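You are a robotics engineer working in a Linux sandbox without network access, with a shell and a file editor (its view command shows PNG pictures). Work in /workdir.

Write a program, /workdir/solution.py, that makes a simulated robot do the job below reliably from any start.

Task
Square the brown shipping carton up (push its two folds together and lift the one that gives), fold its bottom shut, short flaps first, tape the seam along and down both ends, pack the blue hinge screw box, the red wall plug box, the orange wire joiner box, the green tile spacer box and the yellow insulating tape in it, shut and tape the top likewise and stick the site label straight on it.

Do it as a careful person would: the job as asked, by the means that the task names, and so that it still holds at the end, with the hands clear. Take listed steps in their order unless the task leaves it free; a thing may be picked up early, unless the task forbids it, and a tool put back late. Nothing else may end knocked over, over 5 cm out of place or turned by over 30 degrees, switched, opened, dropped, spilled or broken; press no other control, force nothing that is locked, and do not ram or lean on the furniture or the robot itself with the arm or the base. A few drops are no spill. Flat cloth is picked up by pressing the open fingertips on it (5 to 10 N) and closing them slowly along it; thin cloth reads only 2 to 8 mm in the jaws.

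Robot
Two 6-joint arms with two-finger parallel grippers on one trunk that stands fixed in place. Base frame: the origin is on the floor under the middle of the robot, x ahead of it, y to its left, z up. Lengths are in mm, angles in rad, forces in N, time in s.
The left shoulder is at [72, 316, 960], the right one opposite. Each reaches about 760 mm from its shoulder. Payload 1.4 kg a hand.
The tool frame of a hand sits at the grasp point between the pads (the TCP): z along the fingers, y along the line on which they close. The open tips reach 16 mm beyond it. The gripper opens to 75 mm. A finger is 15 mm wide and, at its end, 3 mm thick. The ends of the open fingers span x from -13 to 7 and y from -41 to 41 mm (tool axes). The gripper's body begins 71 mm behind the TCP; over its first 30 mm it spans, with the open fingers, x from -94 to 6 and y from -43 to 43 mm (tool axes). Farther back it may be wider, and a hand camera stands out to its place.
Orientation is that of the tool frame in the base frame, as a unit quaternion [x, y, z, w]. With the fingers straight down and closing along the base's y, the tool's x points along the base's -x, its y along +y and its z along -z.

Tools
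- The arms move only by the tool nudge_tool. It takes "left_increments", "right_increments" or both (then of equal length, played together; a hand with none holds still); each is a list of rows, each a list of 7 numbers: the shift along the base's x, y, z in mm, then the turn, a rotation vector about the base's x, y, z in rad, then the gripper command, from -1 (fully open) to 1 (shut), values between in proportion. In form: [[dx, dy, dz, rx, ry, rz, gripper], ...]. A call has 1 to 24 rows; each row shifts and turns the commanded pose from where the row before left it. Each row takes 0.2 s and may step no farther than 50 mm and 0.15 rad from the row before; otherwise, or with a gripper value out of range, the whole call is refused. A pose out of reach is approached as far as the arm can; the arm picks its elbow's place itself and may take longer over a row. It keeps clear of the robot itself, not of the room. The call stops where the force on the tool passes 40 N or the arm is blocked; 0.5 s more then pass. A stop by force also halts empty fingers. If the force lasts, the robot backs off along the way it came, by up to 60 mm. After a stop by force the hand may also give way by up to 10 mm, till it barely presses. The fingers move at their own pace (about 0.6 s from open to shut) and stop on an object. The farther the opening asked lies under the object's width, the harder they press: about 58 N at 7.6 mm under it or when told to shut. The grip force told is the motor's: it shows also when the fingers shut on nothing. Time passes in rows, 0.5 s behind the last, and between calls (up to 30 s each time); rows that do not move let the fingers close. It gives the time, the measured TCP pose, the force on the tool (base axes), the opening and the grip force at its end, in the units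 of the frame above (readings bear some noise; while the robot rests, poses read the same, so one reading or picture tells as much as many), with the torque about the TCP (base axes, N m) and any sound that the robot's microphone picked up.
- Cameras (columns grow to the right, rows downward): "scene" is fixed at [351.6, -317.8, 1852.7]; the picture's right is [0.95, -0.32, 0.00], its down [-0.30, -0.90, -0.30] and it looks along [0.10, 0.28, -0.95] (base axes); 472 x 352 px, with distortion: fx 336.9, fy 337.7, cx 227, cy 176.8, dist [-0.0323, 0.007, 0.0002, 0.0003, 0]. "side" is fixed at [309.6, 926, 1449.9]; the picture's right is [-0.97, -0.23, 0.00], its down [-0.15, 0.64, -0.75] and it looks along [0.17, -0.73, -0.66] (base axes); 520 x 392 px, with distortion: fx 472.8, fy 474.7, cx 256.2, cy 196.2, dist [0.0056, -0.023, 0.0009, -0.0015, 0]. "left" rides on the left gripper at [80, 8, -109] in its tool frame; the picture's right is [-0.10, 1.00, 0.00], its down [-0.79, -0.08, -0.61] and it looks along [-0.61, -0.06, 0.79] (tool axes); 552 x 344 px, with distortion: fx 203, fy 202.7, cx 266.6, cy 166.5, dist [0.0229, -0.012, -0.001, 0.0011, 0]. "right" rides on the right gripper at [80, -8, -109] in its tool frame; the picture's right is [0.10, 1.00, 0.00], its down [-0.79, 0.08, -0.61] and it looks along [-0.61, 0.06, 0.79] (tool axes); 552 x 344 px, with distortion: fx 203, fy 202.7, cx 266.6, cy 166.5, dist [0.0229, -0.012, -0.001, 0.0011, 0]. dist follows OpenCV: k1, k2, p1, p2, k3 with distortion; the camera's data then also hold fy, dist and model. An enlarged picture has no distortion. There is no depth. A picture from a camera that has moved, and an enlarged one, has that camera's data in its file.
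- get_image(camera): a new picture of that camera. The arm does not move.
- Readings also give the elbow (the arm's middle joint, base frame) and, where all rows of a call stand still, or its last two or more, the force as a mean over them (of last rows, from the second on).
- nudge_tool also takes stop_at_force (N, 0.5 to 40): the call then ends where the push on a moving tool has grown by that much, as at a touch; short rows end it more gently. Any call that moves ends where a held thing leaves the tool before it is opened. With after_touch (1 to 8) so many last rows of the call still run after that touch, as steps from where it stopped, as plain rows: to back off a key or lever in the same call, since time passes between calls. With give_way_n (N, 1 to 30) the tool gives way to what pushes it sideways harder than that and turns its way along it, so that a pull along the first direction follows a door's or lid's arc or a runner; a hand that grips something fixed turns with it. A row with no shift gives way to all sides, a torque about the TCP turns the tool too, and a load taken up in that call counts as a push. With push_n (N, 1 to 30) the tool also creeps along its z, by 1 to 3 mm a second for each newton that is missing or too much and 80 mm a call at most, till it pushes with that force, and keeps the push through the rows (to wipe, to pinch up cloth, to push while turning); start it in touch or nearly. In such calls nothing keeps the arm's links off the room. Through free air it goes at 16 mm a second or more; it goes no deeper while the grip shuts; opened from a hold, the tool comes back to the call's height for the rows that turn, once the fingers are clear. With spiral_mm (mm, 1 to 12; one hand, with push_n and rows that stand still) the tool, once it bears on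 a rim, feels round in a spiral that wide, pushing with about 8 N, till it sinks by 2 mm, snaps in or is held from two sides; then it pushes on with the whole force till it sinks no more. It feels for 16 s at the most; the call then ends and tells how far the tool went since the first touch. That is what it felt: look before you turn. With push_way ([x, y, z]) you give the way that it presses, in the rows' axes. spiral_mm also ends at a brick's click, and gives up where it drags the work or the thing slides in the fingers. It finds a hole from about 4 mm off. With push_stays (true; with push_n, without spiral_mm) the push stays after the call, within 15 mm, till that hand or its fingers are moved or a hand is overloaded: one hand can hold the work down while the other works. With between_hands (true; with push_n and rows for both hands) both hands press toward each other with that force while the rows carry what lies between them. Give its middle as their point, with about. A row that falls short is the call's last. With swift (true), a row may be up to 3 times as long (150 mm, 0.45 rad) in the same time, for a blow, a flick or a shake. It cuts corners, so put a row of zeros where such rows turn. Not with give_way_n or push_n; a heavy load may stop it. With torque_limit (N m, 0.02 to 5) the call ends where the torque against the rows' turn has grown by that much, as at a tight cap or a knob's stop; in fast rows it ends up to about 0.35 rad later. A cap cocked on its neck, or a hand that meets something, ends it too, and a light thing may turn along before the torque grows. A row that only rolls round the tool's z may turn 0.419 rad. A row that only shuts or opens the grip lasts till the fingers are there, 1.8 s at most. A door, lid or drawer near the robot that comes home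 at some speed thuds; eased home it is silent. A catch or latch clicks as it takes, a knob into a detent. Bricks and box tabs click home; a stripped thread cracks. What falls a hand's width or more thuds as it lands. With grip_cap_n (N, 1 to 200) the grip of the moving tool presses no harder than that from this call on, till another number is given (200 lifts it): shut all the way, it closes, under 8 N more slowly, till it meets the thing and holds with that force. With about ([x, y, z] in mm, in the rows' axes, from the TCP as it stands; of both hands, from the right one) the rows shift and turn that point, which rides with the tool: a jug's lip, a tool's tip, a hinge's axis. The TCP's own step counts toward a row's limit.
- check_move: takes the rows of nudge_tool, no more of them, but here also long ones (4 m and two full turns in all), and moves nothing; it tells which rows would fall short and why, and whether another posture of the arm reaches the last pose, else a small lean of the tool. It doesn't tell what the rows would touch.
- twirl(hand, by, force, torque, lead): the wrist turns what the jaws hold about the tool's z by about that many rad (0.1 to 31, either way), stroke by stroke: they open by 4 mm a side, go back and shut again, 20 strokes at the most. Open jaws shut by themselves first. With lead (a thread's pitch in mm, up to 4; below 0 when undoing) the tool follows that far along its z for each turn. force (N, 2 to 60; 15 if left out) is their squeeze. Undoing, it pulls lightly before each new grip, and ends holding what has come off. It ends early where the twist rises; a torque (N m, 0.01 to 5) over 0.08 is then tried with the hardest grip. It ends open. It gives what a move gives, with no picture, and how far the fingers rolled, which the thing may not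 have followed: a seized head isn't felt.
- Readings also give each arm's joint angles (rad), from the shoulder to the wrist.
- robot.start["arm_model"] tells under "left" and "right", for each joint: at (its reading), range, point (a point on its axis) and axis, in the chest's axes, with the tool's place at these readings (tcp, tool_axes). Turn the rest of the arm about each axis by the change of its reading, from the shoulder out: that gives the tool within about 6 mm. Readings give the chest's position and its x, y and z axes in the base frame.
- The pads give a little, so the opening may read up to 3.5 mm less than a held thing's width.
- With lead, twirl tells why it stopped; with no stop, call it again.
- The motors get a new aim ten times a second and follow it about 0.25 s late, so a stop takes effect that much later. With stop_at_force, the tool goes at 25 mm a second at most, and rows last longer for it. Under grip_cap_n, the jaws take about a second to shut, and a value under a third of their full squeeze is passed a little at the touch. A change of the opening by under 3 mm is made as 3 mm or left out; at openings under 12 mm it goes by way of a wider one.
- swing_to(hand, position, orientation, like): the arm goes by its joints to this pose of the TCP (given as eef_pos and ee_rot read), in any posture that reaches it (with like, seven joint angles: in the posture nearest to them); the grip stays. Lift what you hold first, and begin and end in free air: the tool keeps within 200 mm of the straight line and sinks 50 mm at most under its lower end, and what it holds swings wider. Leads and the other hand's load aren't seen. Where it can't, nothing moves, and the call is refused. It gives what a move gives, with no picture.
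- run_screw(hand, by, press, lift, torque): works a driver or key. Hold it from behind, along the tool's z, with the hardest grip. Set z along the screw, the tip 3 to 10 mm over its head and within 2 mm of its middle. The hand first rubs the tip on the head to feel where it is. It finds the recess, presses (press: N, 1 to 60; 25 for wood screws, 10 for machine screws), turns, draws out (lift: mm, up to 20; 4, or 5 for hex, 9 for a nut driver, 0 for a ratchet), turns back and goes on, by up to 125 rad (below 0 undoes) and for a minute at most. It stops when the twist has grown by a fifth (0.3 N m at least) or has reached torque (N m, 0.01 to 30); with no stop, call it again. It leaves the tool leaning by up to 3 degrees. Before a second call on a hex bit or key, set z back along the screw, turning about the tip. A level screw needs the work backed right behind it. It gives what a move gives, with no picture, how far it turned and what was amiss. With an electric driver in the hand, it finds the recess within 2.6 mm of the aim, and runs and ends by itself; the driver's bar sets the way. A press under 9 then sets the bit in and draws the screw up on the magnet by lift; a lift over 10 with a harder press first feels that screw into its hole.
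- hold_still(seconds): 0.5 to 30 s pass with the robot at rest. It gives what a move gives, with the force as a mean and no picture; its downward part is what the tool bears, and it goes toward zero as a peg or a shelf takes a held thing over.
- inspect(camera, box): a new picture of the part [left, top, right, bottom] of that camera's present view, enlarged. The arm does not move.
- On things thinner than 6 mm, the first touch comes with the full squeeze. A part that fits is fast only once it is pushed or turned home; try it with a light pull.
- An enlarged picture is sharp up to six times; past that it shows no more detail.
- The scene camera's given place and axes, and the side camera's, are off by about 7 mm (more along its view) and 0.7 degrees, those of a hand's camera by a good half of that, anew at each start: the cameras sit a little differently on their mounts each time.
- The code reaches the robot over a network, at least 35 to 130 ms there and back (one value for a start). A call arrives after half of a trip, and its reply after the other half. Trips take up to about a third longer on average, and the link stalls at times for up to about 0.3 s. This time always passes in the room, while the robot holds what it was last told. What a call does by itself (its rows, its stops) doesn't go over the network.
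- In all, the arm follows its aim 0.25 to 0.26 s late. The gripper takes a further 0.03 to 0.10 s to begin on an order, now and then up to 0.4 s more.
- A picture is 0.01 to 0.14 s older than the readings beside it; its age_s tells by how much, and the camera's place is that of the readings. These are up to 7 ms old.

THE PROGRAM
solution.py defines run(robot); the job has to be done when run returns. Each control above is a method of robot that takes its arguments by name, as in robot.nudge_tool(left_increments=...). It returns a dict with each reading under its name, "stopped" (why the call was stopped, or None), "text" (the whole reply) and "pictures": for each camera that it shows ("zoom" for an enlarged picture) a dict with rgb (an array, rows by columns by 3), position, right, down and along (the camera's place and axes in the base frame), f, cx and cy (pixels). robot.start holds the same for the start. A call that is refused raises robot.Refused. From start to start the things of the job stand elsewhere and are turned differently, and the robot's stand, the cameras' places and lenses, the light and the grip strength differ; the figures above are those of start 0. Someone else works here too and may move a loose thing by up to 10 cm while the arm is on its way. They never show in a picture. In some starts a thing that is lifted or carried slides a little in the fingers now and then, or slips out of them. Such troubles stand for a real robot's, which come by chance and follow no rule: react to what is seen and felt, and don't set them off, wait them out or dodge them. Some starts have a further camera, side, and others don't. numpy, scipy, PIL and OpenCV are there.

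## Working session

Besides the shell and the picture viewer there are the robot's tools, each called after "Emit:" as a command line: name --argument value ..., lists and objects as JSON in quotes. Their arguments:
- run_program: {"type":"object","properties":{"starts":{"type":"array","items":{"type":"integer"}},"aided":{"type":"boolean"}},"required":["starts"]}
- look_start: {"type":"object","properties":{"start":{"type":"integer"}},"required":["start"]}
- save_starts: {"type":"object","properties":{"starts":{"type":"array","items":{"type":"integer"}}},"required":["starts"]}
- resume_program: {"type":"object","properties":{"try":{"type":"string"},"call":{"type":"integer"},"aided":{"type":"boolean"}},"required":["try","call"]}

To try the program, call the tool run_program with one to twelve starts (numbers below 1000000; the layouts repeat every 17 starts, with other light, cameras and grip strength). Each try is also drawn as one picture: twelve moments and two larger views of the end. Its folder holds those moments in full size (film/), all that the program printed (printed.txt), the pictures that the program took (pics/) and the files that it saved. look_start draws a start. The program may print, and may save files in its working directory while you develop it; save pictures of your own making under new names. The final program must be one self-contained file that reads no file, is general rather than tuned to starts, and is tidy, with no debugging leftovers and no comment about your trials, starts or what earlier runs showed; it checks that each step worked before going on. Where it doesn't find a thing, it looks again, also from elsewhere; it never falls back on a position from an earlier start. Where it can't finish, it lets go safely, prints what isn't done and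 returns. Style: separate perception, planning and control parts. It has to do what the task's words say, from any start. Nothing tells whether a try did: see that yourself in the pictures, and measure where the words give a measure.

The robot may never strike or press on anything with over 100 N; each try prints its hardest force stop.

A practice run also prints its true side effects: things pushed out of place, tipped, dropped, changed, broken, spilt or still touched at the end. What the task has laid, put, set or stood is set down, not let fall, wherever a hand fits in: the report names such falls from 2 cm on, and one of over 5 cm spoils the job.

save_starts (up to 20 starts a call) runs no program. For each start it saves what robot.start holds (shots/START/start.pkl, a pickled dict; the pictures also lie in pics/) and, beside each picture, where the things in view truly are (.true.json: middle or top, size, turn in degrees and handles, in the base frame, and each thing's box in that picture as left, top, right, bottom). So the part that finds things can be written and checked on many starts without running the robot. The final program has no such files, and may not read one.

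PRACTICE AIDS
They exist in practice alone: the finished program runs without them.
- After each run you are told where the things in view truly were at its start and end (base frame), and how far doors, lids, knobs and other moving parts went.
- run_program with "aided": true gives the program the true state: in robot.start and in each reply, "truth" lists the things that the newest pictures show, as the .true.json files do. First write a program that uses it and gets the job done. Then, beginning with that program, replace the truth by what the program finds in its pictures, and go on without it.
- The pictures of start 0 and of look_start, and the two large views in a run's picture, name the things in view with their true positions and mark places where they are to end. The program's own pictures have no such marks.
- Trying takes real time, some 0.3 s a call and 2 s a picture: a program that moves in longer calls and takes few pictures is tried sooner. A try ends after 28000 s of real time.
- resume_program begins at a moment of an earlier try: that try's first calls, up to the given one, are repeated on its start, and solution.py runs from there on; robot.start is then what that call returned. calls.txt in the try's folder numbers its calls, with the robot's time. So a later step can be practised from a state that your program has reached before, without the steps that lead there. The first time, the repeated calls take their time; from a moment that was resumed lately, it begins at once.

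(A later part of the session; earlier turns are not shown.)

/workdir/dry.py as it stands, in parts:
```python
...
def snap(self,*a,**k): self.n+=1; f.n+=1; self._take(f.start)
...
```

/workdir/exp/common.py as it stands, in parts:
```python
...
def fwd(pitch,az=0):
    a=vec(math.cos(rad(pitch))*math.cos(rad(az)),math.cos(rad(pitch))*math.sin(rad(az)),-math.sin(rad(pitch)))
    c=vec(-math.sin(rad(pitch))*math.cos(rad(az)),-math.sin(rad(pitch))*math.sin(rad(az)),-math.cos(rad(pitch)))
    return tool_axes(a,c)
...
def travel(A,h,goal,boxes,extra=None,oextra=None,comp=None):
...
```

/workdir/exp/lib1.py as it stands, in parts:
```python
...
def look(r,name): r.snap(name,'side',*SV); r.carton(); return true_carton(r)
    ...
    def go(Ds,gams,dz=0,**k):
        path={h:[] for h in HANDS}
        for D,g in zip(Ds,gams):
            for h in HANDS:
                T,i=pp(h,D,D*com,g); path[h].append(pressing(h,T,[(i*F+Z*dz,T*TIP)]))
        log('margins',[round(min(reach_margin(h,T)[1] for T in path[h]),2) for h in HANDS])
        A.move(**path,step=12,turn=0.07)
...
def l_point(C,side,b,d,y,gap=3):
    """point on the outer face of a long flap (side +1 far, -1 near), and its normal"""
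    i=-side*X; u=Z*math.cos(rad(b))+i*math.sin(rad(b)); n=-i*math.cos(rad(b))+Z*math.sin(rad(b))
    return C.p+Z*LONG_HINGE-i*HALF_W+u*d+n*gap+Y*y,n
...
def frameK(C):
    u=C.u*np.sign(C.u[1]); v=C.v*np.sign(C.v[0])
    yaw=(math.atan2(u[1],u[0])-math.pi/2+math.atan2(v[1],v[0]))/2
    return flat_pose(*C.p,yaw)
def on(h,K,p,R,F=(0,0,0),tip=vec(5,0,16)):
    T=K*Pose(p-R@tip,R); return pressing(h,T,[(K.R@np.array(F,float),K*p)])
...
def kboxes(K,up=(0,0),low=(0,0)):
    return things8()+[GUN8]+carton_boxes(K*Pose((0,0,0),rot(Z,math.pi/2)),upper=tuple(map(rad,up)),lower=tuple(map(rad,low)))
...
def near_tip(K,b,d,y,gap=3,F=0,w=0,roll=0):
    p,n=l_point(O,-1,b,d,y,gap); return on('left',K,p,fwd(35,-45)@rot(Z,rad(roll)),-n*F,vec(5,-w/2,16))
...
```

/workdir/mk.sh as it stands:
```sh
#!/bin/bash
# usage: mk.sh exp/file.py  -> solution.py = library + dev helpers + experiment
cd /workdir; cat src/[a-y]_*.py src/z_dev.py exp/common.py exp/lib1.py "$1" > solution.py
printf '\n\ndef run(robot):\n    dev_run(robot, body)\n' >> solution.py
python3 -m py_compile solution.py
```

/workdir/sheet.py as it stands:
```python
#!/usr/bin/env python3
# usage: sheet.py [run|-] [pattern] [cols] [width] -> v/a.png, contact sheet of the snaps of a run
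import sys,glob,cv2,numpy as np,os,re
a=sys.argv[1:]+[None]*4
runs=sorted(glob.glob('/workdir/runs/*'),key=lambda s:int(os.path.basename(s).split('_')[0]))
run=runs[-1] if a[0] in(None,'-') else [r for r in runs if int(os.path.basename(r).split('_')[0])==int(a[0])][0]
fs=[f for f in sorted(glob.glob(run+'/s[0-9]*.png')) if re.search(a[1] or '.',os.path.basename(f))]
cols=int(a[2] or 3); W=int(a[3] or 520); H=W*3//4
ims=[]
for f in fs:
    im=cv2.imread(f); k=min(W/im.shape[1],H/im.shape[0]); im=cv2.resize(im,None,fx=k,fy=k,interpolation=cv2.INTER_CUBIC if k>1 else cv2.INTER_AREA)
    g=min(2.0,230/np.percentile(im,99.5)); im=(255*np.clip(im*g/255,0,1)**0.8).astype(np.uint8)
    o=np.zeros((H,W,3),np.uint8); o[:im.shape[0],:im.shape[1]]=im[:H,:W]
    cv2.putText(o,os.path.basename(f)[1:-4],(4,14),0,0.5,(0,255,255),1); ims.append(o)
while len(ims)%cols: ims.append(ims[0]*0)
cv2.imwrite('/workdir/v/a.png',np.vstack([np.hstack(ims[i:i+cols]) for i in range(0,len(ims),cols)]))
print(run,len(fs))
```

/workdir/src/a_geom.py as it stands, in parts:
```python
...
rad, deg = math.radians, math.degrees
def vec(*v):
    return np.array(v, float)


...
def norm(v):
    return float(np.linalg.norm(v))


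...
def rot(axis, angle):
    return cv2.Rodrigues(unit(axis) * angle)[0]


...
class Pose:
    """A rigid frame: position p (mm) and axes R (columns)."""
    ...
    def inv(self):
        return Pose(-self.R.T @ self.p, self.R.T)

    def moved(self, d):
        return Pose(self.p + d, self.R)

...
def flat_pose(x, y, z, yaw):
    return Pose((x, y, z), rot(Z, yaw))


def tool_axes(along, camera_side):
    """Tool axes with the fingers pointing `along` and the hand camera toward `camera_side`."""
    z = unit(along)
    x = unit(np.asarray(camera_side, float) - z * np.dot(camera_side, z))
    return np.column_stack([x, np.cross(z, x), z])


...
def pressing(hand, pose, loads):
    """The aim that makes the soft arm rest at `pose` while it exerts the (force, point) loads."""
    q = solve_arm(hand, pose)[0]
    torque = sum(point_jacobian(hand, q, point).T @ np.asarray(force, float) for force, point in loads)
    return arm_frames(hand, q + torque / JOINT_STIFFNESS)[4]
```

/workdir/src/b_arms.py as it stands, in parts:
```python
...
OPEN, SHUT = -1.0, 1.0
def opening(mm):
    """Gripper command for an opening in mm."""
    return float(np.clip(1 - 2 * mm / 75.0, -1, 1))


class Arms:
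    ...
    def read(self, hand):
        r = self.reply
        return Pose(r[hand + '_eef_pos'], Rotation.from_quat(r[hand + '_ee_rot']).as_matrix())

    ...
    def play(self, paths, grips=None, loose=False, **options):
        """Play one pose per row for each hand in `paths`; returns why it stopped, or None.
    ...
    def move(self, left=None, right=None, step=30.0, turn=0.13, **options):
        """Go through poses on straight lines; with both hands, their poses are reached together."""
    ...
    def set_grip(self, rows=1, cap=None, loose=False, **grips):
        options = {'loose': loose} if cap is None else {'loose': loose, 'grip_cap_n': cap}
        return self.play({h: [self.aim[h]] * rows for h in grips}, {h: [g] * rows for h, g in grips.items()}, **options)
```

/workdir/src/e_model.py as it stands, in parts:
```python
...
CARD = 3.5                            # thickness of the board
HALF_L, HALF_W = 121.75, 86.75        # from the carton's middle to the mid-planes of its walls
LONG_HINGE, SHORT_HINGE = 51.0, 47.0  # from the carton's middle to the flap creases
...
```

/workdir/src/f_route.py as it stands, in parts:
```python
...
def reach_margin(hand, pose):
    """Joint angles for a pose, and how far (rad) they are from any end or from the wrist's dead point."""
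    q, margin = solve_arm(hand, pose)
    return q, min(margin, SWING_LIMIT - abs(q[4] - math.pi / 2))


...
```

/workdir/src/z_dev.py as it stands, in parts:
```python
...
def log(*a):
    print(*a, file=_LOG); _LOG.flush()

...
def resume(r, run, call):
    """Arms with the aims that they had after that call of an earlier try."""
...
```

```bash
cd /workdir && cat >> exp/lib1.py <<'EOF'
def bridge(K,dz,pitch=43,y=60,x=-25,F=0,az=90):
    R=tool_axes(fwd(pitch,az).T[2],Z); p=vec(x,y,SHORT_HINGE+CARD/2+dz); T=K*Pose(p-R@vec(-13,0,16),R)
    return pressing('right',T,[(-Z*F/2,K*p),(-Z*F/2,K*(p-Y*100))])
def grab_far(K,b,up=55,d=35,sig=65,Fn=0,Fu=0):
    p,n=l_point(O,1,b,up,HALF_L-d,0); u=vec(-math.sin(rad(b)),0,math.cos(rad(b)))
    return on('left',K,p,tool_axes(-Y*math.sin(rad(sig))-u*math.cos(rad(sig)),-u),-n*Fn-u*Fu,vec(0,0,16))
EOF
cat > exp/h1.py <<'EOF'
def body(r):
    A=resume(r,33,138)
    K=frameK(look(r,'a'))
    boxes=kboxes(K,(66,0))
    travel(A,'right',bridge(K,55),boxes)
    for dz,F in ((25,1),(12,4),(0,6),(-6,6)):
        A.go('right',bridge(K,dz,F=F),step=10); look(r,'dz%d'%dz); log('read',K.inv()*(A.read('right')*vec(-13,0,16)), A.read('right').R[:,2]*100)
    r.snap('b','scene',(450,-30,930),450)
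    for p in (38,48):
        A.go('right',bridge(K,0,pitch=p,F=6),step=10); look(r,'p%d'%p); log('read',K.inv()*(A.read('right')*vec(-13,0,16)), A.read('right').R[:,2]*100)
EOF
./mk.sh exp/h1.py && ./dry.py 33 138 -v
```

```text
Blocked: out of reach right [ 414.9   29.6 1004.5] -0.14
dry done at 139 t 197
Traceback (most recent call last):
  File "solution.py", line 559, in dev_run
    body(spy)
    ~~~~^^^^^
  File "solution.py", line 821, in body
    travel(A,'right',bridge(K,55),boxes)
    ~~~~~~^^^^^^^^^^^^^^^^^^^^^^^^^^^^^^
  File "solution.py", line 627, in travel
    if m<0: raise Blocked('out of reach %s %s %.2f'%(h,goal.p,m))
            ^^^^^^^^^^^^^^^^^^^^^^^^^^^^^^^^^^^^^^^^^^^^^^^^^^^^^
Blocked: out of reach right [ 414.9   29.6 1004.5] -0.14
```

```bash
cd /workdir && cat exp/offline.py && cat > /tmp/t.py <<'EOF'
exec(open('/workdir/exp/offline.py').read())
exec(open('/workdir/exp/lib1.py').read())
for z0 in (876,793):
  for X0 in (420,450):
    K=flat_pose(X0,-10,z0,0)
    for az in (90,80,70,60,45):
        print(z0,X0,az,[ (round(reach_margin('right',bridge(K,dz,az=az,x=x))[1],2),np.degrees(reach_margin('right',bridge(K,dz,az=az,x=x))[0][3:]).round()) for dz,x in ((40,-25),(0,-25))])
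EOF
python3 /tmp/t.py
```

```text
import glob,pickle,json,sys,os
for f in sorted(glob.glob('/workdir/src/[a-y]_*.py')): exec(compile(open(f).read(),f,'exec'))
np.set_printoptions(precision=1,suppress=True,linewidth=200)
def start(s): return pickle.load(open(f'/workdir/shots/{s}/start.pkl','rb'))
def truth(s):
    T={}
    for f in glob.glob(f'/workdir/shots/{s}/pics/*.true.json'):
        for t in json.load(open(f))['things']: T[t['name'].replace('brown shipping ','')]=t
    return T
def rundir(n): return glob.glob('/workdir/runs/%03d_*'%n)[0]
def bright(im): return (255*np.clip(im*min(2.5,230/np.percentile(im,99.5))/255,0,1)**0.8).astype(np.uint8)
def grid(ims,cols):
    ims=list(ims)
    while len(ims)%cols: ims.append(ims[0]*0)
    return np.vstack([np.hstack(ims[i:i+cols]) for i in range(0,len(ims),cols)])
def show(im,name='a'): cv2.imwrite(f'/workdir/v/{name}.png',im[...,::-1] if im.ndim==3 else im)
def snaps(n,pat=''):
    return [pickle.load(open(f,'rb')) for f in sorted(glob.glob(rundir(n)+'/s[0-9]*%s*.pkl'%pat))]
def rpose(rd,h): return Pose(rd[h+'_eef_pos'],Rotation.from_quat(rd[h+'_ee_rot']).as_matrix())
def draw_balls(im,v,B,k=1,col=(0,255,0)):
    uv=v.project(B[:,:3]); d=(v.pose.inv()*B[:,:3])[:,2]
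    for (a,b),dd,r in zip(uv,d,B[:,3]):
        if dd>10: cv2.circle(im,(int((a+.5)*k),int((b+.5)*k)),max(1,int(k*r*v.K[0,0]/dd)),col,1)Traceback (most recent call last):
  File "/tmp/t.py", line 7, in <module>
    print(z0,X0,az,[ (round(reach_margin('right',bridge(K,dz,az=az,x=x))[1],2),np.degrees(reach_margin('right',bridge(K,dz,az=az,x=x))[0][3:]).round()) for dz,x in ((40,-25),(0,-25))])
                                                 ~~~~~~^^^^^^^^^^^^^^^^
  File "<string>", line 159, in bridge
NameError: name 'fwd' is not defined
```

```bash
cd /workdir && sed -i 's#^exec(open(./workdir/exp/lib1.py.).read())#exec(open("/workdir/exp/common.py").read()); exec(open("/workdir/exp/lib1.py").read())#' /tmp/t.py && python3 /tmp/t.py
```

```text
876 420 90 [(-0.22, array([ 30.,  51., 131.])), (-0.22, array([ 22.,  51., 131.]))]
876 420 80 [(-0.45, array([ 20.,  57., 144.])), (-0.45, array([ 11.,  57., 144.]))]
876 420 70 [(-0.65, array([ 12.,  66., 155.])), (-0.65, array([  3.,  66., 155.]))]
876 420 60 [(-0.84, array([  7.,  76., 166.])), (-0.84, array([ -3.,  76., 166.]))]
876 420 45 [(-1.06, array([   4.,   91., -179.])), (-1.06, array([  -5.,   91., -179.]))]
876 450 90 [(-0.18, array([ 35.,  50., 128.])), (-0.18, array([ 26.,  50., 128.]))]
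876 450 80 [(-0.41, array([ 23.,  56., 141.])), (-0.41, array([ 14.,  56., 141.]))]
876 450 70 [(-0.61, array([ 14.,  64., 153.])), (-0.61, array([  5.,  64., 153.]))]
876 450 60 [(-0.8, array([  9.,  73., 164.])), (-0.8, array([ -1.,  73., 164.]))]
876 450 45 [(-1.06, array([  5.,  89., 179.])), (-1.06, array([ -4.,  89., 179.]))]
793 420 90 [(-0.22, array([ 13.,  51., 131.])), (-0.22, array([  5.,  51., 131.]))]
793 420 80 [(-0.45, array([  1.,  57., 144.])), (-0.45, array([ -7.,  57., 144.]))]
793 420 70 [(-0.65, array([ -7.,  66., 155.])), (-0.65, array([-16.,  66., 155.]))]
793 420 60 [(-0.84, array([-13.,  76., 166.])), (-0.84, array([-22.,  76., 166.]))]
793 420 45 [(-1.06, array([ -16.,   91., -179.])), (-1.06, array([ -25.,   91., -179.]))]
793 450 90 [(-0.18, array([ 18.,  50., 128.])), (-0.18, array([ 11.,  50., 128.]))]
793 450 80 [(-0.41, array([  6.,  56., 141.])), (-0.41, array([ -2.,  56., 141.]))]
793 450 70 [(-0.61, array([ -4.,  64., 153.])), (-0.61, array([-12.,  64., 153.]))]
793 450 60 [(-0.8, array([-10.,  73., 164.])), (-0.8, array([-19.,  73., 164.]))]
793 450 45 [(-1.06, array([-14.,  89., 179.])), (-1.06, array([-23.,  89., 179.]))]
```

```bash
cd /workdir && cat >> exp/lib1.py <<'EOF'
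def bridge(K,dz,pitch=43,y=60,x=-25,F=0,az=90,lean=0):
    R=rot(Z,rad(az-90))@rot(Y,rad(lean))@tool_axes(fwd(pitch,90).T[2],Z); p=vec(x,y,SHORT_HINGE+CARD/2+dz); T=K*Pose(p-R@vec(-13,0,16),R)
    return pressing('right',T,[(-Z*F/2,K*p),(-Z*F/2,K*(p-Y*100))])
EOF
cat > /tmp/t.py <<'EOF'
exec(open('/workdir/exp/offline.py').read())
exec(open("/workdir/exp/common.py").read()); exec(open("/workdir/exp/lib1.py").read())
for z0 in (876,):
  for X0 in (450,):
    K=flat_pose(X0,-10,z0,0)
    for az in (90,100,110):
      for lean in (-20,-10,0,10,20):
        print(z0,X0,az,lean,[ (round(reach_margin('right',bridge(K,dz,az=az,x=x,lean=lean))[1],2),np.degrees(reach_margin('right',bridge(K,dz,az=az,x=x,lean=lean))[0][3:]).round()) for dz,x in ((40,-25),(0,-25))])
EOF
python3 /tmp/t.py
```

```text
876 450 90 -20 [(-0.1, array([ 12.,  59., 124.])), (-0.1, array([  3.,  59., 124.]))]
876 450 90 -10 [(-0.15, array([ 23.,  55., 126.])), (-0.15, array([ 15.,  55., 126.]))]
876 450 90 0 [(-0.18, array([ 35.,  50., 128.])), (-0.18, array([ 26.,  50., 128.]))]
876 450 90 10 [(-0.2, array([ 46.,  45., 129.])), (-0.2, array([ 38.,  45., 129.]))]
876 450 90 20 [(-0.2, array([ 58.,  41., 129.])), (-0.2, array([ 50.,  41., 129.]))]
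876 450 100 -20 [(0.1, array([ 22.,  52., 112.])), (0.1, array([ 14.,  52., 112.]))]
876 450 100 -10 [(0.08, array([ 36.,  49., 113.])), (0.08, array([ 28.,  49., 113.]))]
876 450 100 0 [(0.07, array([ 50.,  46., 114.])), (0.07, array([ 42.,  46., 114.]))]
876 450 100 10 [(0.07, array([ 64.,  43., 114.])), (0.07, array([ 56.,  43., 114.]))]
876 450 100 20 [(0.08, array([ 80.,  40., 113.])), (0.08, array([ 72.,  40., 113.]))]
876 450 110 -20 [(0.34, array([36., 46., 99.])), (0.34, array([28., 46., 99.]))]
876 450 110 -10 [(0.33, array([51., 44., 99.])), (0.33, array([44., 44., 99.]))]
876 450 110 0 [(0.33, array([68., 43., 99.])), (0.33, array([60., 43., 99.]))]
876 450 110 10 [(0.03, array([86., 42., 99.])), (0.2, array([77., 42., 99.]))]
876 450 110 20 [(-0.37, array([109.,  41.,  98.])), (-0.23, array([101.,  41.,  98.]))]
```

```bash
cd /workdir && sed -i 's/def bridge(K,dz,pitch=43,y=60,x=-25,F=0,az=90,lean=0):/def bridge(K,dz,pitch=43,y=60,x=-55,F=0,az=105,lean=-10):/' exp/lib1.py && ./mk.sh exp/h1.py && ./dry.py 33 138 -v
```

```text
#140 r 0.54 arms gap 153 trunk 72
#141 r 0.19 arms gap 136 trunk 72
#142 r 0.19 arms gap 145 trunk 70
#144 r 0.20 arms gap 146 trunk 69
#146 r 0.20 arms gap 151 trunk 68
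#148 r 0.20 arms gap 152 trunk 68
#151 r 0.20 arms gap 151 trunk 67
#153 r 0.19 arms gap 151 trunk 69
dry done at 154 t 210
```

Emit:
run_program --starts '[8]' --aided true

```text
start 8: the program ran to its end; ended at 0 s after 1 calls; force stops 0; side effects: none; picture: runs/040_start8/film.png
truly, at the start (base frame, mm): brown shipping carton middle [470.0, 0.0, 742.0], turned -90.0 degrees; blue hinge screw box middle [334.0, 324.0, 759.0], turned 128.0 degrees; brown shipping carton inside top [425.0, 0.0, 828.0], turned -90.0 degrees; red wall plug box middle [338.0, 191.0, 760.0], turned 36.0 degrees; orange wire joiner box middle [647.0, 234.0, 758.0], turned 154.0 degrees; green tile spacer box middle [455.0, 246.0, 757.0], turned -9.0 degrees; yellow insulating tape middle [480.0, 332.0, 749.0], turned 23.0 degrees; site label middle [390.0, -515.0, 815.0], turned -90.0 degrees; brown shipping carton back bottom flap middle [376.0, -170.0, 752.0], turned to 0.0 degrees (shut 90.0, open 0.0); brown shipping carton front bottom flap middle [376.0, 0.0, 742.0], turned to 0.0 degrees (shut 90.0, open 0.0); brown shipping carton back wall middle [470.0, -170.0, 752.0], turned to 178.0 degrees (shut 90.0, open 0.0); brown shipping carton left bottom flap middle [380.0, 35.0, 749.0], turned to 0.0 degrees (shut 90.0, open 0.0); brown shipping carton left wall middle [470.0, 35.0, 749.0], turned to 2.0 degrees (shut 90.0, open 0.0); brown shipping carton back top flap middle [564.0, -170.0, 752.0], turned to 0.0 degrees (shut 90.0, open 0.0); brown shipping carton right top flap middle [560.0, -205.0, 745.0], turned to -0.0 degrees (shut 90.0, open 0.0); brown shipping carton left top flap middle [560.0, 35.0, 749.0], turned to 0.0 degrees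 (shut 90.0, open 0.0)
truly, at the end (base frame, mm): brown shipping carton middle [470.0, 0.0, 742.0], turned -90.0 degrees; blue hinge screw box middle [334.0, 324.0, 759.0], turned 128.0 degrees; brown shipping carton inside top [425.0, 0.0, 828.0], turned -90.0 degrees; red wall plug box middle [338.0, 191.0, 760.0], turned 36.0 degrees; orange wire joiner box middle [647.0, 234.0, 758.0], turned 154.0 degrees; green tile spacer box middle [455.0, 246.0, 757.0], turned -9.0 degrees; yellow insulating tape middle [480.0, 332.0, 749.0], turned 23.0 degrees; site label middle [390.0, -515.0, 815.0], turned -90.0 degrees; brown shipping carton back bottom flap middle [376.0, -170.0, 752.0], turned to 0.0 degrees (shut 90.0, open 0.0); brown shipping carton front bottom flap middle [376.0, 0.0, 742.0], turned to 0.0 degrees (shut 90.0, open 0.0); brown shipping carton back wall middle [470.0, -170.0, 752.0], turned to 178.0 degrees (shut 90.0, open 0.0); brown shipping carton left bottom flap middle [380.0, 35.0, 749.0], turned to 0.0 degrees (shut 90.0, open 0.0); brown shipping carton left wall middle [470.0, 35.0, 749.0], turned to 2.0 degrees (shut 90.0, open 0.0); brown shipping carton back top flap middle [564.0, -170.0, 752.0], turned to 0.0 degrees (shut 90.0, open 0.0); brown shipping carton right top flap middle [560.0, -205.0, 745.0], turned to -0.0 degrees (shut 90.0, open 0.0); brown shipping carton left top flap middle [560.0, 35.0, 749.0], turned to 0.0 degrees (shut 90.0, open 0.0)
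truly, parts that move: brown shipping carton back bottom flap turns from 90 (shut) to 0 (open) degrees: 0 at the start, 0 to 0 on the way, 0 at the end; brown shipping carton front bottom flap turns from 90 (shut) to 0 (open) degrees: 0 at the start, 0 to 0 on the way, 0 at the end; brown shipping carton back wall turns from 90 (shut) to 0 (open) degrees: 178 at the start, 178 to 178 on the way, 178 at the end; brown shipping carton left bottom flap turns from 90 (shut) to 0 (open) degrees: 0 at the start, 0 to 0 on the way, 0 at the end; brown shipping carton left wall turns from 90 (shut) to 0 (open) degrees: 2 at the start, 2 to 2 on the way, 2 at the end; brown shipping carton back top flap turns from 90 (shut) to 0 (open) degrees: 0 at the start, 0 to 0 on the way, 0 at the end; brown shipping carton right top flap turns from 90 (shut) to 0 (open) degrees: -0 at the start, -0 to -0 on the way, -0 at the end; brown shipping carton left top flap turns from 90 (shut) to 0 (open) degrees: 0 at the start, 0 to 0 on the way, 0 at the end
<run_path>.Blocked: out of reach right [388.3 -85.5 848.6] -0.10
```

Emit:
resume_program --try "033_start8" --call 138 --aided true

```text
start 8: the program ran to its end; ended at 214 s after 18 calls; force stops 0; side effects: px carton left bottom is still touched; px carton right bottom is still touched; px carton front bottom is still touched; picture: runs/041_start8/film.png
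truly, at the start (base frame, mm): brown shipping carton middle [470.0, 0.0, 742.0], turned -90.0 degrees; blue hinge screw box middle [334.0, 324.0, 759.0], turned 128.0 degrees; brown shipping carton inside top [425.0, 0.0, 828.0], turned -90.0 degrees; red wall plug box middle [338.0, 191.0, 760.0], turned 36.0 degrees; orange wire joiner box middle [647.0, 234.0, 758.0], turned 154.0 degrees; green tile spacer box middle [455.0, 246.0, 757.0], turned -9.0 degrees; yellow insulating tape middle [480.0, 332.0, 749.0], turned 23.0 degrees; site label middle [390.0, -515.0, 815.0], turned -90.0 degrees; brown shipping carton back bottom flap middle [376.0, -170.0, 752.0], turned to 0.0 degrees (shut 90.0, open 0.0); brown shipping carton front bottom flap middle [376.0, 0.0, 742.0], turned to 0.0 degrees (shut 90.0, open 0.0); brown shipping carton back wall middle [470.0, -170.0, 752.0], turned to 178.0 degrees (shut 90.0, open 0.0); brown shipping carton left bottom flap middle [380.0, 35.0, 749.0], turned to 0.0 degrees (shut 90.0, open 0.0); brown shipping carton left wall middle [470.0, 35.0, 749.0], turned to 2.0 degrees (shut 90.0, open 0.0); brown shipping carton back top flap middle [564.0, -170.0, 752.0], turned to 0.0 degrees (shut 90.0, open 0.0); brown shipping carton right top flap middle [560.0, -205.0, 745.0], turned to -0.0 degrees (shut 90.0, open 0.0); brown shipping carton left top flap middle [560.0, 35.0, 749.0], turned to 0.0 degrees (shut 90.0, open 0.0)
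truly, at the end (base frame, mm): brown shipping carton middle [348.0, -25.0, 876.0], turned -90.0 degrees; blue hinge screw box middle [334.0, 324.0, 759.0], turned 128.0 degrees; red wall plug box middle [337.0, 193.0, 760.0], turned 35.0 degrees; orange wire joiner box middle [647.0, 234.0, 758.0], turned 154.0 degrees; green tile spacer box middle [455.0, 246.0, 757.0], turned -9.0 degrees; yellow insulating tape middle [480.0, 332.0, 749.0], turned 23.0 degrees; site label middle [390.0, -515.0, 815.0], turned -90.0 degrees; brown shipping carton left bottom flap middle [433.0, 52.0, 913.0], turned to 103.2 degrees (shut 90.0, open 0.0); brown shipping carton front bottom flap middle [347.0, -25.0, 970.0], turned to -1.7 degrees (shut 90.0, open 0.0); brown shipping carton left wall middle [434.0, 94.0, 877.0], turned to 87.7 degrees (shut 90.0, open 0.0); brown shipping carton right bottom flap middle [437.0, -109.0, 910.0], turned to 108.1 degrees (shut 90.0, open 0.0); brown shipping carton front top flap middle [350.0, -25.0, 783.0], turned to 2.6 degrees (shut 90.0, open 0.0); brown shipping carton back bottom flap middle [522.0, -30.0, 970.0], turned to -0.1 degrees (shut 90.0, open 0.0); brown shipping carton back wall middle [522.0, -30.0, 877.0], turned to 92.3 degrees (shut 90.0, open 0.0); brown shipping carton left top flap middle [434.0, 94.0, 787.0], turned to -0.0 degrees (shut 90.0, open 0.0); brown shipping carton right wall middle [436.0, -150.0, 877.0], turned to 87.7 degrees (shut 90.0, open 0.0)
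truly, parts that move: brown shipping carton back bottom flap turns from 90 (shut) to 0 (open) degrees: 0 at the start, -0.1 to 0 on the way, -0.1 at the end; brown shipping carton front bottom flap turns from 90 (shut) to 0 (open) degrees: 0 at the start, -1.9 to 0 on the way, -1.7 at the end; brown shipping carton back wall turns from 90 (shut) to 0 (open) degrees: 178 at the start, 92.3 to 178 on the way, 92.3 at the end; brown shipping carton left bottom flap turns from 90 (shut) to 0 (open) degrees: 0 at the start, 0 to 103.2 on the way, 103.2 at the end; brown shipping carton left wall turns from 90 (shut) to 0 (open) degrees: 2 at the start, 2 to 87.7 on the way, 87.7 at the end; brown shipping carton back top flap turns from 90 (shut) to 0 (open) degrees: 0 at the start, 0 to 0 on the way, 0 at the end; brown shipping carton right top flap turns from 90 (shut) to 0 (open) degrees: -0 at the start, -0 to -0 on the way, 0 at the end; brown shipping carton left top flap turns from 90 (shut) to 0 (open) degrees: 0 at the start, 0 to 0 on the way, -0 at the end
```

```bash
cd /workdir && ./lg | cut -c1-220 && ./sheet.py - . 3 520
```

```text
CARTON carton [355.0, -26.0, 876.0] yaw -88.0 tilt 90 bbf=-0.1 bw=92.3 fbf=-0.1 lbf=63.7 ltf=-0 lw=87.7 rbf=69.2 rtf=0 rw=87.7
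TRUE carton shear -2 [442. -26.5 876.2] x [-2.3 100. 0. ] z [0. 0. -100.] n 10 res 2.5
 travel right clear 31 -> 5 margin 0.22
 #141 t204 nudge L [439.3 188.7 929.6] F[-0.1 -0.2 -0.1] w0.0 R [384.3 -3.3 1000.3] F[1.8 0.5 1.1] w0.0
 #142 t206 nudge L [439.3 188.7 929.7] F[-0.6 -0.3 -0.6] w0.0 R [384.4 28.4 1002.5] F[0.4 0.5 1.4] w0.0
 #143 t207 nudge L [439.4 188.8 929.7] F[-0.3 -1.2 -0.4] w0.0 R [384.1 29.6 984.9] F[0.3 -0.6 3.9] w0.0
CARTON carton [355.0, -26.0, 876.0] yaw -88.0 tilt 90 bbf=-0.1 bw=92.3 fbf=-0.2 ftf=0.9 lbf=63.7 ltf=-0 lw=87.7 rbf=74.7 rw=87.7
TRUE carton shear -2 [441.8 -26.3 876.1] x [-2. 100. 0.3] z [-0.4 0.3 -100. ] n 10 res 2.4
read [-54.2 61. 88.7] [-8.1 75.1 -65.6]
 #145 t208 nudge L [439.4 188.8 929.7] F[-0.7 1.2 -0.6] w0.0 R [384.4 26.9 953.7] F[0. 0.6 2. ] w0.0
CARTON carton [353.0, -25.0, 876.0] yaw -88.0 tilt 90 bbf=-0.1 bw=92.3 fbf=-1.7 ftf=1.8 lbf=82.8 ltf=-0 lw=87.7 rbf=96.7 rw=87.7
TRUE carton shear -2 [439.4 -25.3 876.5] x [-1.7 100. 0.2] z [-0. 0.2 -100. ] n 10 res 2.2
read [-54.4 57.6 57.3] [-9.1 72.9 -67.8]
 #147 t210 nudge L [439.4 188.8 929.7] F[-1.5 0.2 -0.5] w0.0 R [384.2 25.7 938.6] F[1.5 1.4 4.8] w0.0
CARTON carton [352.0, -25.0, 876.0] yaw -88.0 tilt 90 bbf=-0.1 bw=92.3 fbf=-1.8 ftf=2.2 lbf=94.8 ltf=-0 lw=87.7 rbf=107.6 rw=87.7
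TRUE carton shear -2 [438.7 -25.3 876.5] x [-1.6 100. 0.2] z [-0. 0.2 -100. ] n 10 res 2.1
read [-54.6 56.1 42.2] [-8.4 71.9 -69. ]
 #149 t211 nudge L [439.4 188.8 929.7] F[-0.2 0.4 -0.7] w0.0 R [384.8 25. 933.4] F[2.3 1.4 5.5] w0.0
CARTON carton [352.0, -25.0, 876.0] yaw -88.0 tilt 90 bbf=-0.1 bw=92.3 fbf=-1.9 ftf=2.4 lbf=99 ltf=-0 lw=87.7 rbf=111.5 rw=87.7
TRUE carton shear -2 [438.4 -25.3 876.3] x [-1.7 100. 0.2] z [-0.1 0.2 -100. ] n 10 res 2.2
read [-54. 55.4 37. ] [-8.2 72. -68.9]
 #153 t212 nudge L [439.4 188.8 929.7] F[-1.2 -0.4 0.3] w0.0 R [384.9 23. 933.2] F[0.4 -0.1 5.5] w0.0
CARTON carton [351.0, -25.0, 876.0] yaw -88.0 tilt 90 bbf=-0.1 bw=92.3 fbf=-1.4 ftf=2.5 lbf=98.9 ltf=-0 lw=87.7 rbf=117.4 rw=87.7
TRUE carton shear -2 [438. -25.3 876.1] x [-1.7 100. 0.2] z [-0.3 0.2 -100. ] n 10 res 2.1
read [-54.4 54.5 36.9] [-10.6 75.6 -64.6]
 #155 t214 nudge L [439.5 188.8 929.7] F[-0.5 0.6 0.9] w0.0 R [380.9 27. 930. ] F[2.1 1.1 3.6] w0.0
CARTON carton [348.0, -25.0, 876.0] yaw -90.0 tilt 90 bbf=-0.1 bw=92.3 fbf=-1.7 ftf=2.6 lbf=103.2 ltf=-0 lw=87.7 rbf=108.1 rw=87.7
TRUE carton shear -2 [434.8 -27.5 876.5] x [0.4 100. 0.2] z [-0.1 0.2 -100. ] n 10 res 2.2
read [-57.7 55.7 33.4] [-7.6 65.9 -74.8]
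/workdir/runs/041_start8 8
```

View /workdir/v/a.png

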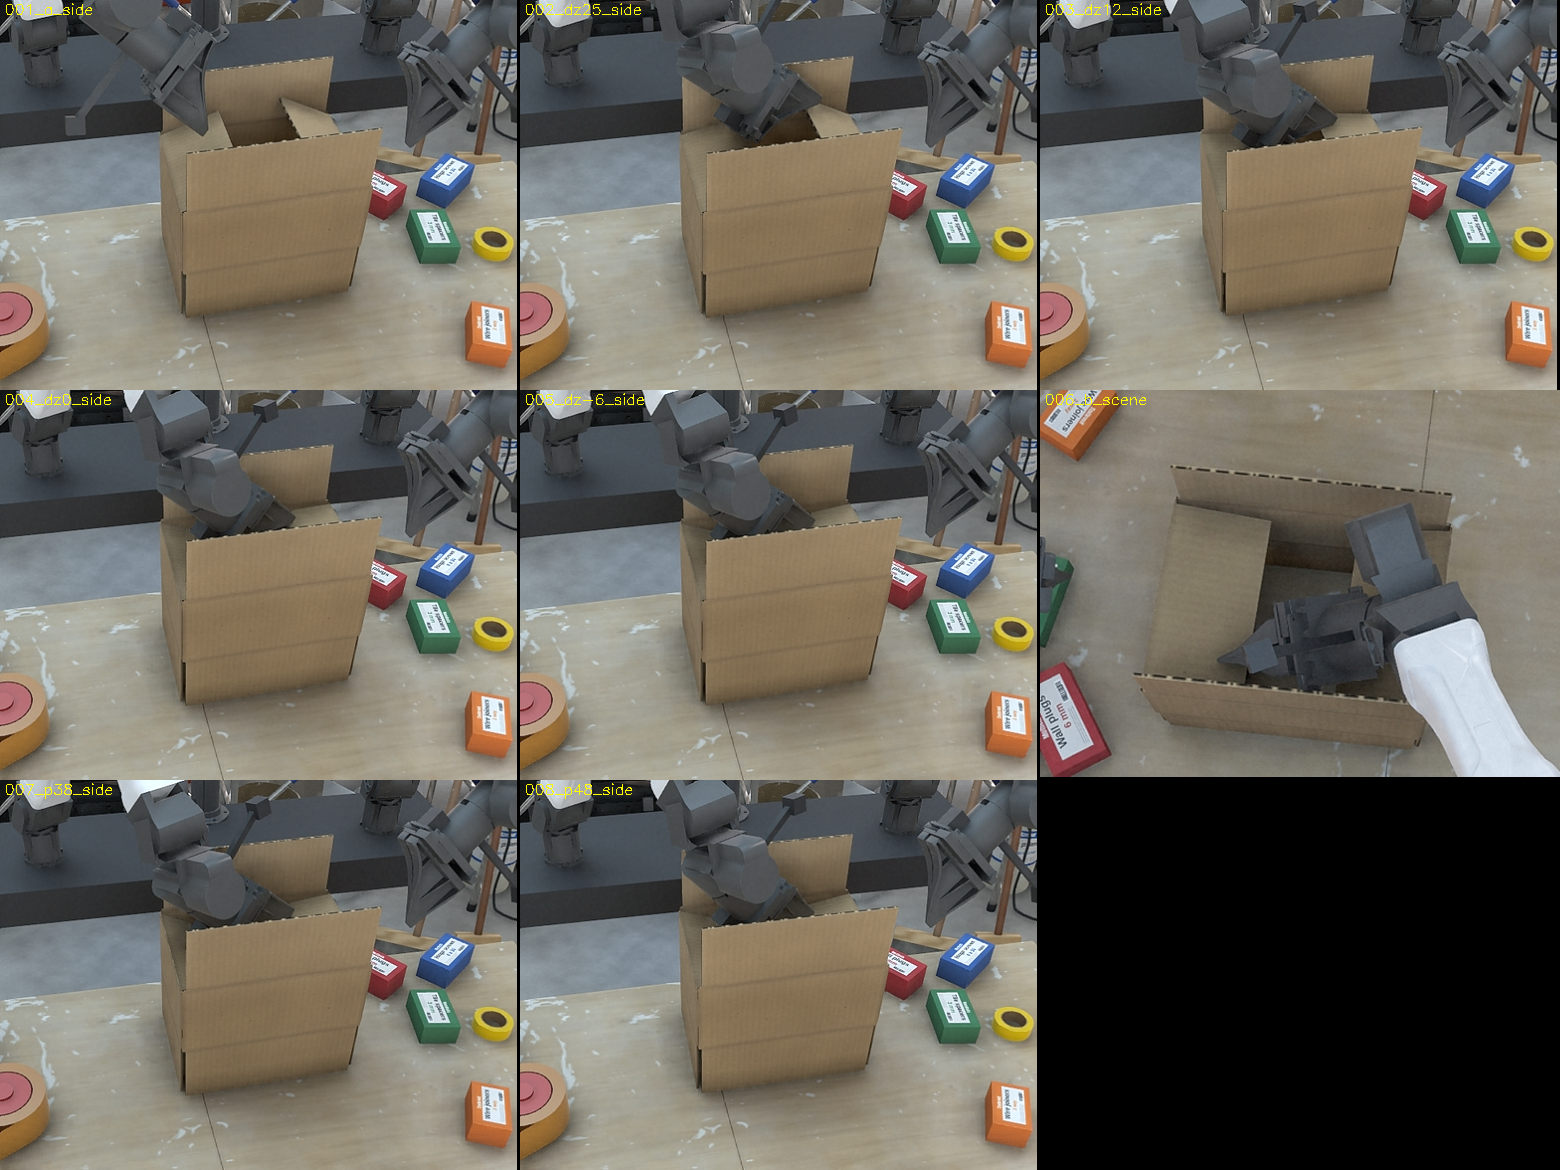

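```bash
cd /workdir && cat >> exp/lib1.py <<'EOF'
def far_force(b,up=55,down=9):
    """normal and along-flap force so that the net push is nearly vertical"""
    Fn=350/up*min(1,0.3+b/10); return dict(Fn=Fn,Fu=min(down,Fn/max(math.tan(rad(b)),1e-3)))
def do_far(r,A,K):
    boxes=kboxes(K,(66,0)); B=lambda dz,F=0:bridge(K,dz,pitch=48,x=-47,F=F)
    A.set_grip(left=opening(34))
    travel(A,'right',B(55),boxes)
    G=grab_far(K,0); travel(A,'left',G.moved(-G.R[:,2]*55),boxes)
    A.move(right=B(2,6),left=G,step=14); look(r,'bridge')
    A.set_grip(rows=5,cap=25,left=SHUT)
    for bs in ((3,10,18),(26,34,38)):
        A.go('left',[grab_far(K,b,**far_force(b)) for b in bs],step=12,turn=0.08); look(r,'far%d'%bs[-1])
    A.go('right',[B(50).moved(-Y*10),B(60).moved(-Y*110)]); look(r,'off')
    A.go('left',[grab_far(K,b,**far_force(b)) for b in (48,58,66)],step=12,turn=0.08); look(r,'far66')
    top=lambda b,gap,F=0:on('right',K,l_point(O,1,b,62,-30,gap)[0],fwd(55,70)@rot(Z,rad(90)),(0,0,-F))
    travel(A,'right',top(66,25),kboxes(K,(90,0))[:-12]+kboxes(K,(90,66))[-12:]); A.go('right',top(66,3,6),step=8); look(r,'tip')
    A.play({'left':[grab_far(K,66)]*3},{'left':[opening(16)]*3},loose=True)
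    G=grab_far(K,66); A.go('left',G.moved(-G.R[:,2]*65),step=15); look(r,'out')
    A.go('right',[top(78,3,6),top(90,3,14)],step=10)
    return frameK(look(r,'flat'))
def do_near(r,A,K):
    A.set_grip(left=SHUT); boxes=kboxes(K,(90,0))
    travel(A,'left',near_tip(K,0,72,-5,22),boxes); A.go('left',near_tip(K,0,72,-5),step=8)
    a0=0
    for a in (20,45,70,90):
        bs=np.linspace(a0,a,4)[1:]; a0=a
        A.move(left=[near_tip(K,b,72-b/15,-5+b/3,F=5) for b in bs],step=15); look(r,'near%d'%a)
EOF
cat > exp/h1.py <<'EOF'
def body(r):
    A=resume(r,33,138)
    K0=frameK(look(r,'a'))
    K=do_far(r,A,K0)
    if norm(K.p-K0.p)<25: do_near(r,A,K)
EOF
./mk.sh exp/h1.py && ./dry.py 33 138 -v
```

```text
#140 l 0.56 arms gap 274 trunk 76
#141 r 0.66 arms gap 166 trunk 72
#142 r 0.20 arms gap 135 trunk 71
#143 l 0.16 arms gap 131 trunk 53
#144 l 0.23 r 0.20 arms gap 105 trunk 57
#146 l 0.40 arms gap 118 trunk 57
#147 l 0.42 arms gap 82 trunk 68
#149 l 0.56 arms gap 76 trunk 68
#151 r 0.21 arms gap 160 trunk 73
#153 l 0.61 arms gap 158 trunk 73
#155 r 0.47 arms gap 144 trunk 63
#156 r 0.52 arms gap 135 trunk 63
#158 l 0.64 arms gap 125 trunk 63
#159 l 0.49 arms gap 186 trunk 63
#161 r 0.62 arms gap 203 trunk 62
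#163 l 0.49 arms gap 202 trunk 62
#164 l 0.48 arms gap 49 trunk 62
#165 l 1.11 arms gap 45 trunk 62
#166 l 1.14 arms gap 70 trunk 62
#168 l 1.14 arms gap 82 trunk 62
#170 l 1.08 arms gap 81 trunk 62
#172 l 1.00 arms gap 75 trunk 62
dry done at 173 t 239
```

Emit:
resume_program --try "033_start8" --call 138 --aided true

```text
start 8: the program ran to its end; ended at 249 s after 36 calls; force stops 0; side effects: px carton back bottom is still touched; px carton front bottom is still touched; picture: runs/042_start8/film.png
truly, at the start (base frame, mm): brown shipping carton middle [470.0, 0.0, 742.0], turned -90.0 degrees; blue hinge screw box middle [334.0, 324.0, 759.0], turned 128.0 degrees; brown shipping carton inside top [425.0, 0.0, 828.0], turned -90.0 degrees; red wall plug box middle [338.0, 191.0, 760.0], turned 36.0 degrees; orange wire joiner box middle [647.0, 234.0, 758.0], turned 154.0 degrees; green tile spacer box middle [455.0, 246.0, 757.0], turned -9.0 degrees; yellow insulating tape middle [480.0, 332.0, 749.0], turned 23.0 degrees; site label middle [390.0, -515.0, 815.0], turned -90.0 degrees; brown shipping carton back bottom flap middle [376.0, -170.0, 752.0], turned to 0.0 degrees (shut 90.0, open 0.0); brown shipping carton front bottom flap middle [376.0, 0.0, 742.0], turned to 0.0 degrees (shut 90.0, open 0.0); brown shipping carton back wall middle [470.0, -170.0, 752.0], turned to 178.0 degrees (shut 90.0, open 0.0); brown shipping carton left bottom flap middle [380.0, 35.0, 749.0], turned to 0.0 degrees (shut 90.0, open 0.0); brown shipping carton left wall middle [470.0, 35.0, 749.0], turned to 2.0 degrees (shut 90.0, open 0.0); brown shipping carton back top flap middle [564.0, -170.0, 752.0], turned to 0.0 degrees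 (shut 90.0, open 0.0); brown shipping carton right top flap middle [560.0, -205.0, 745.0], turned to -0.0 degrees (shut 90.0, open 0.0); brown shipping carton left top flap middle [560.0, 35.0, 749.0], turned to 0.0 degrees (shut 90.0, open 0.0)
truly, at the end (base frame, mm): brown shipping carton middle [349.0, -23.0, 876.0], turned -89.0 degrees; blue hinge screw box middle [334.0, 324.0, 759.0], turned 128.0 degrees; brown shipping carton inside top [436.0, -22.0, 921.0], turned -89.0 degrees; red wall plug box middle [337.0, 193.0, 760.0], turned 35.0 degrees; orange wire joiner box middle [647.0, 234.0, 758.0], turned 154.0 degrees; green tile spacer box middle [455.0, 246.0, 757.0], turned -9.0 degrees; yellow insulating tape middle [480.0, 332.0, 749.0], turned 23.0 degrees; site label middle [390.0, -515.0, 815.0], turned -90.0 degrees; brown shipping carton front bottom flap middle [389.0, -22.0, 943.0], turned to 68.5 degrees (shut 90.0, open 0.0); brown shipping carton back bottom flap middle [480.0, -28.0, 927.0], turned to 90.3 degrees (shut 90.0, open 0.0); brown shipping carton right bottom flap middle [439.0, -104.0, 923.0], turned to 90.0 degrees (shut 90.0, open 0.0); brown shipping carton left bottom flap middle [434.0, 54.0, 923.0], turned to 90.0 degrees (shut 90.0, open 0.0); brown shipping carton back wall middle [523.0, -27.0, 876.0], turned to 92.3 degrees (shut 90.0, open 0.0); brown shipping carton right wall middle [438.0, -147.0, 876.0], turned to 87.7 degrees (shut 90.0, open 0.0); brown shipping carton left wall middle [435.0, 97.0, 876.0], turned to 87.7 degrees (shut 90.0, open 0.0); brown shipping carton back top flap middle [522.0, -27.0, 783.0], turned to 1.8 degrees (shut 90.0, open 0.0)
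truly, parts that move: brown shipping carton back bottom flap turns from 90 (shut) to 0 (open) degrees: 0 at the start, -0.5 to 90.3 on the way, 90.3 at the end; brown shipping carton front bottom flap turns from 90 (shut) to 0 (open) degrees: 0 at the start, -1.1 to 68.5 on the way, 68.5 at the end; brown shipping carton back wall turns from 90 (shut) to 0 (open) degrees: 178 at the start, 92 to 178 on the way, 92.3 at the end; brown shipping carton left bottom flap turns from 90 (shut) to 0 (open) degrees: 0 at the start, 0 to 97.6 on the way, 90 at the end; brown shipping carton left wall turns from 90 (shut) to 0 (open) degrees: 2 at the start, 2 to 88 on the way, 87.7 at the end; brown shipping carton back top flap turns from 90 (shut) to 0 (open) degrees: 0 at the start, -0.9 to 3.7 on the way, 1.8 at the end; brown shipping carton right top flap turns from 90 (shut) to 0 (open) degrees: -0 at the start, -0 to -0 on the way, 0 at the end; brown shipping carton left top flap turns from 90 (shut) to 0 (open) degrees: 0 at the start, 0 to 0 on the way, -0 at the end
```

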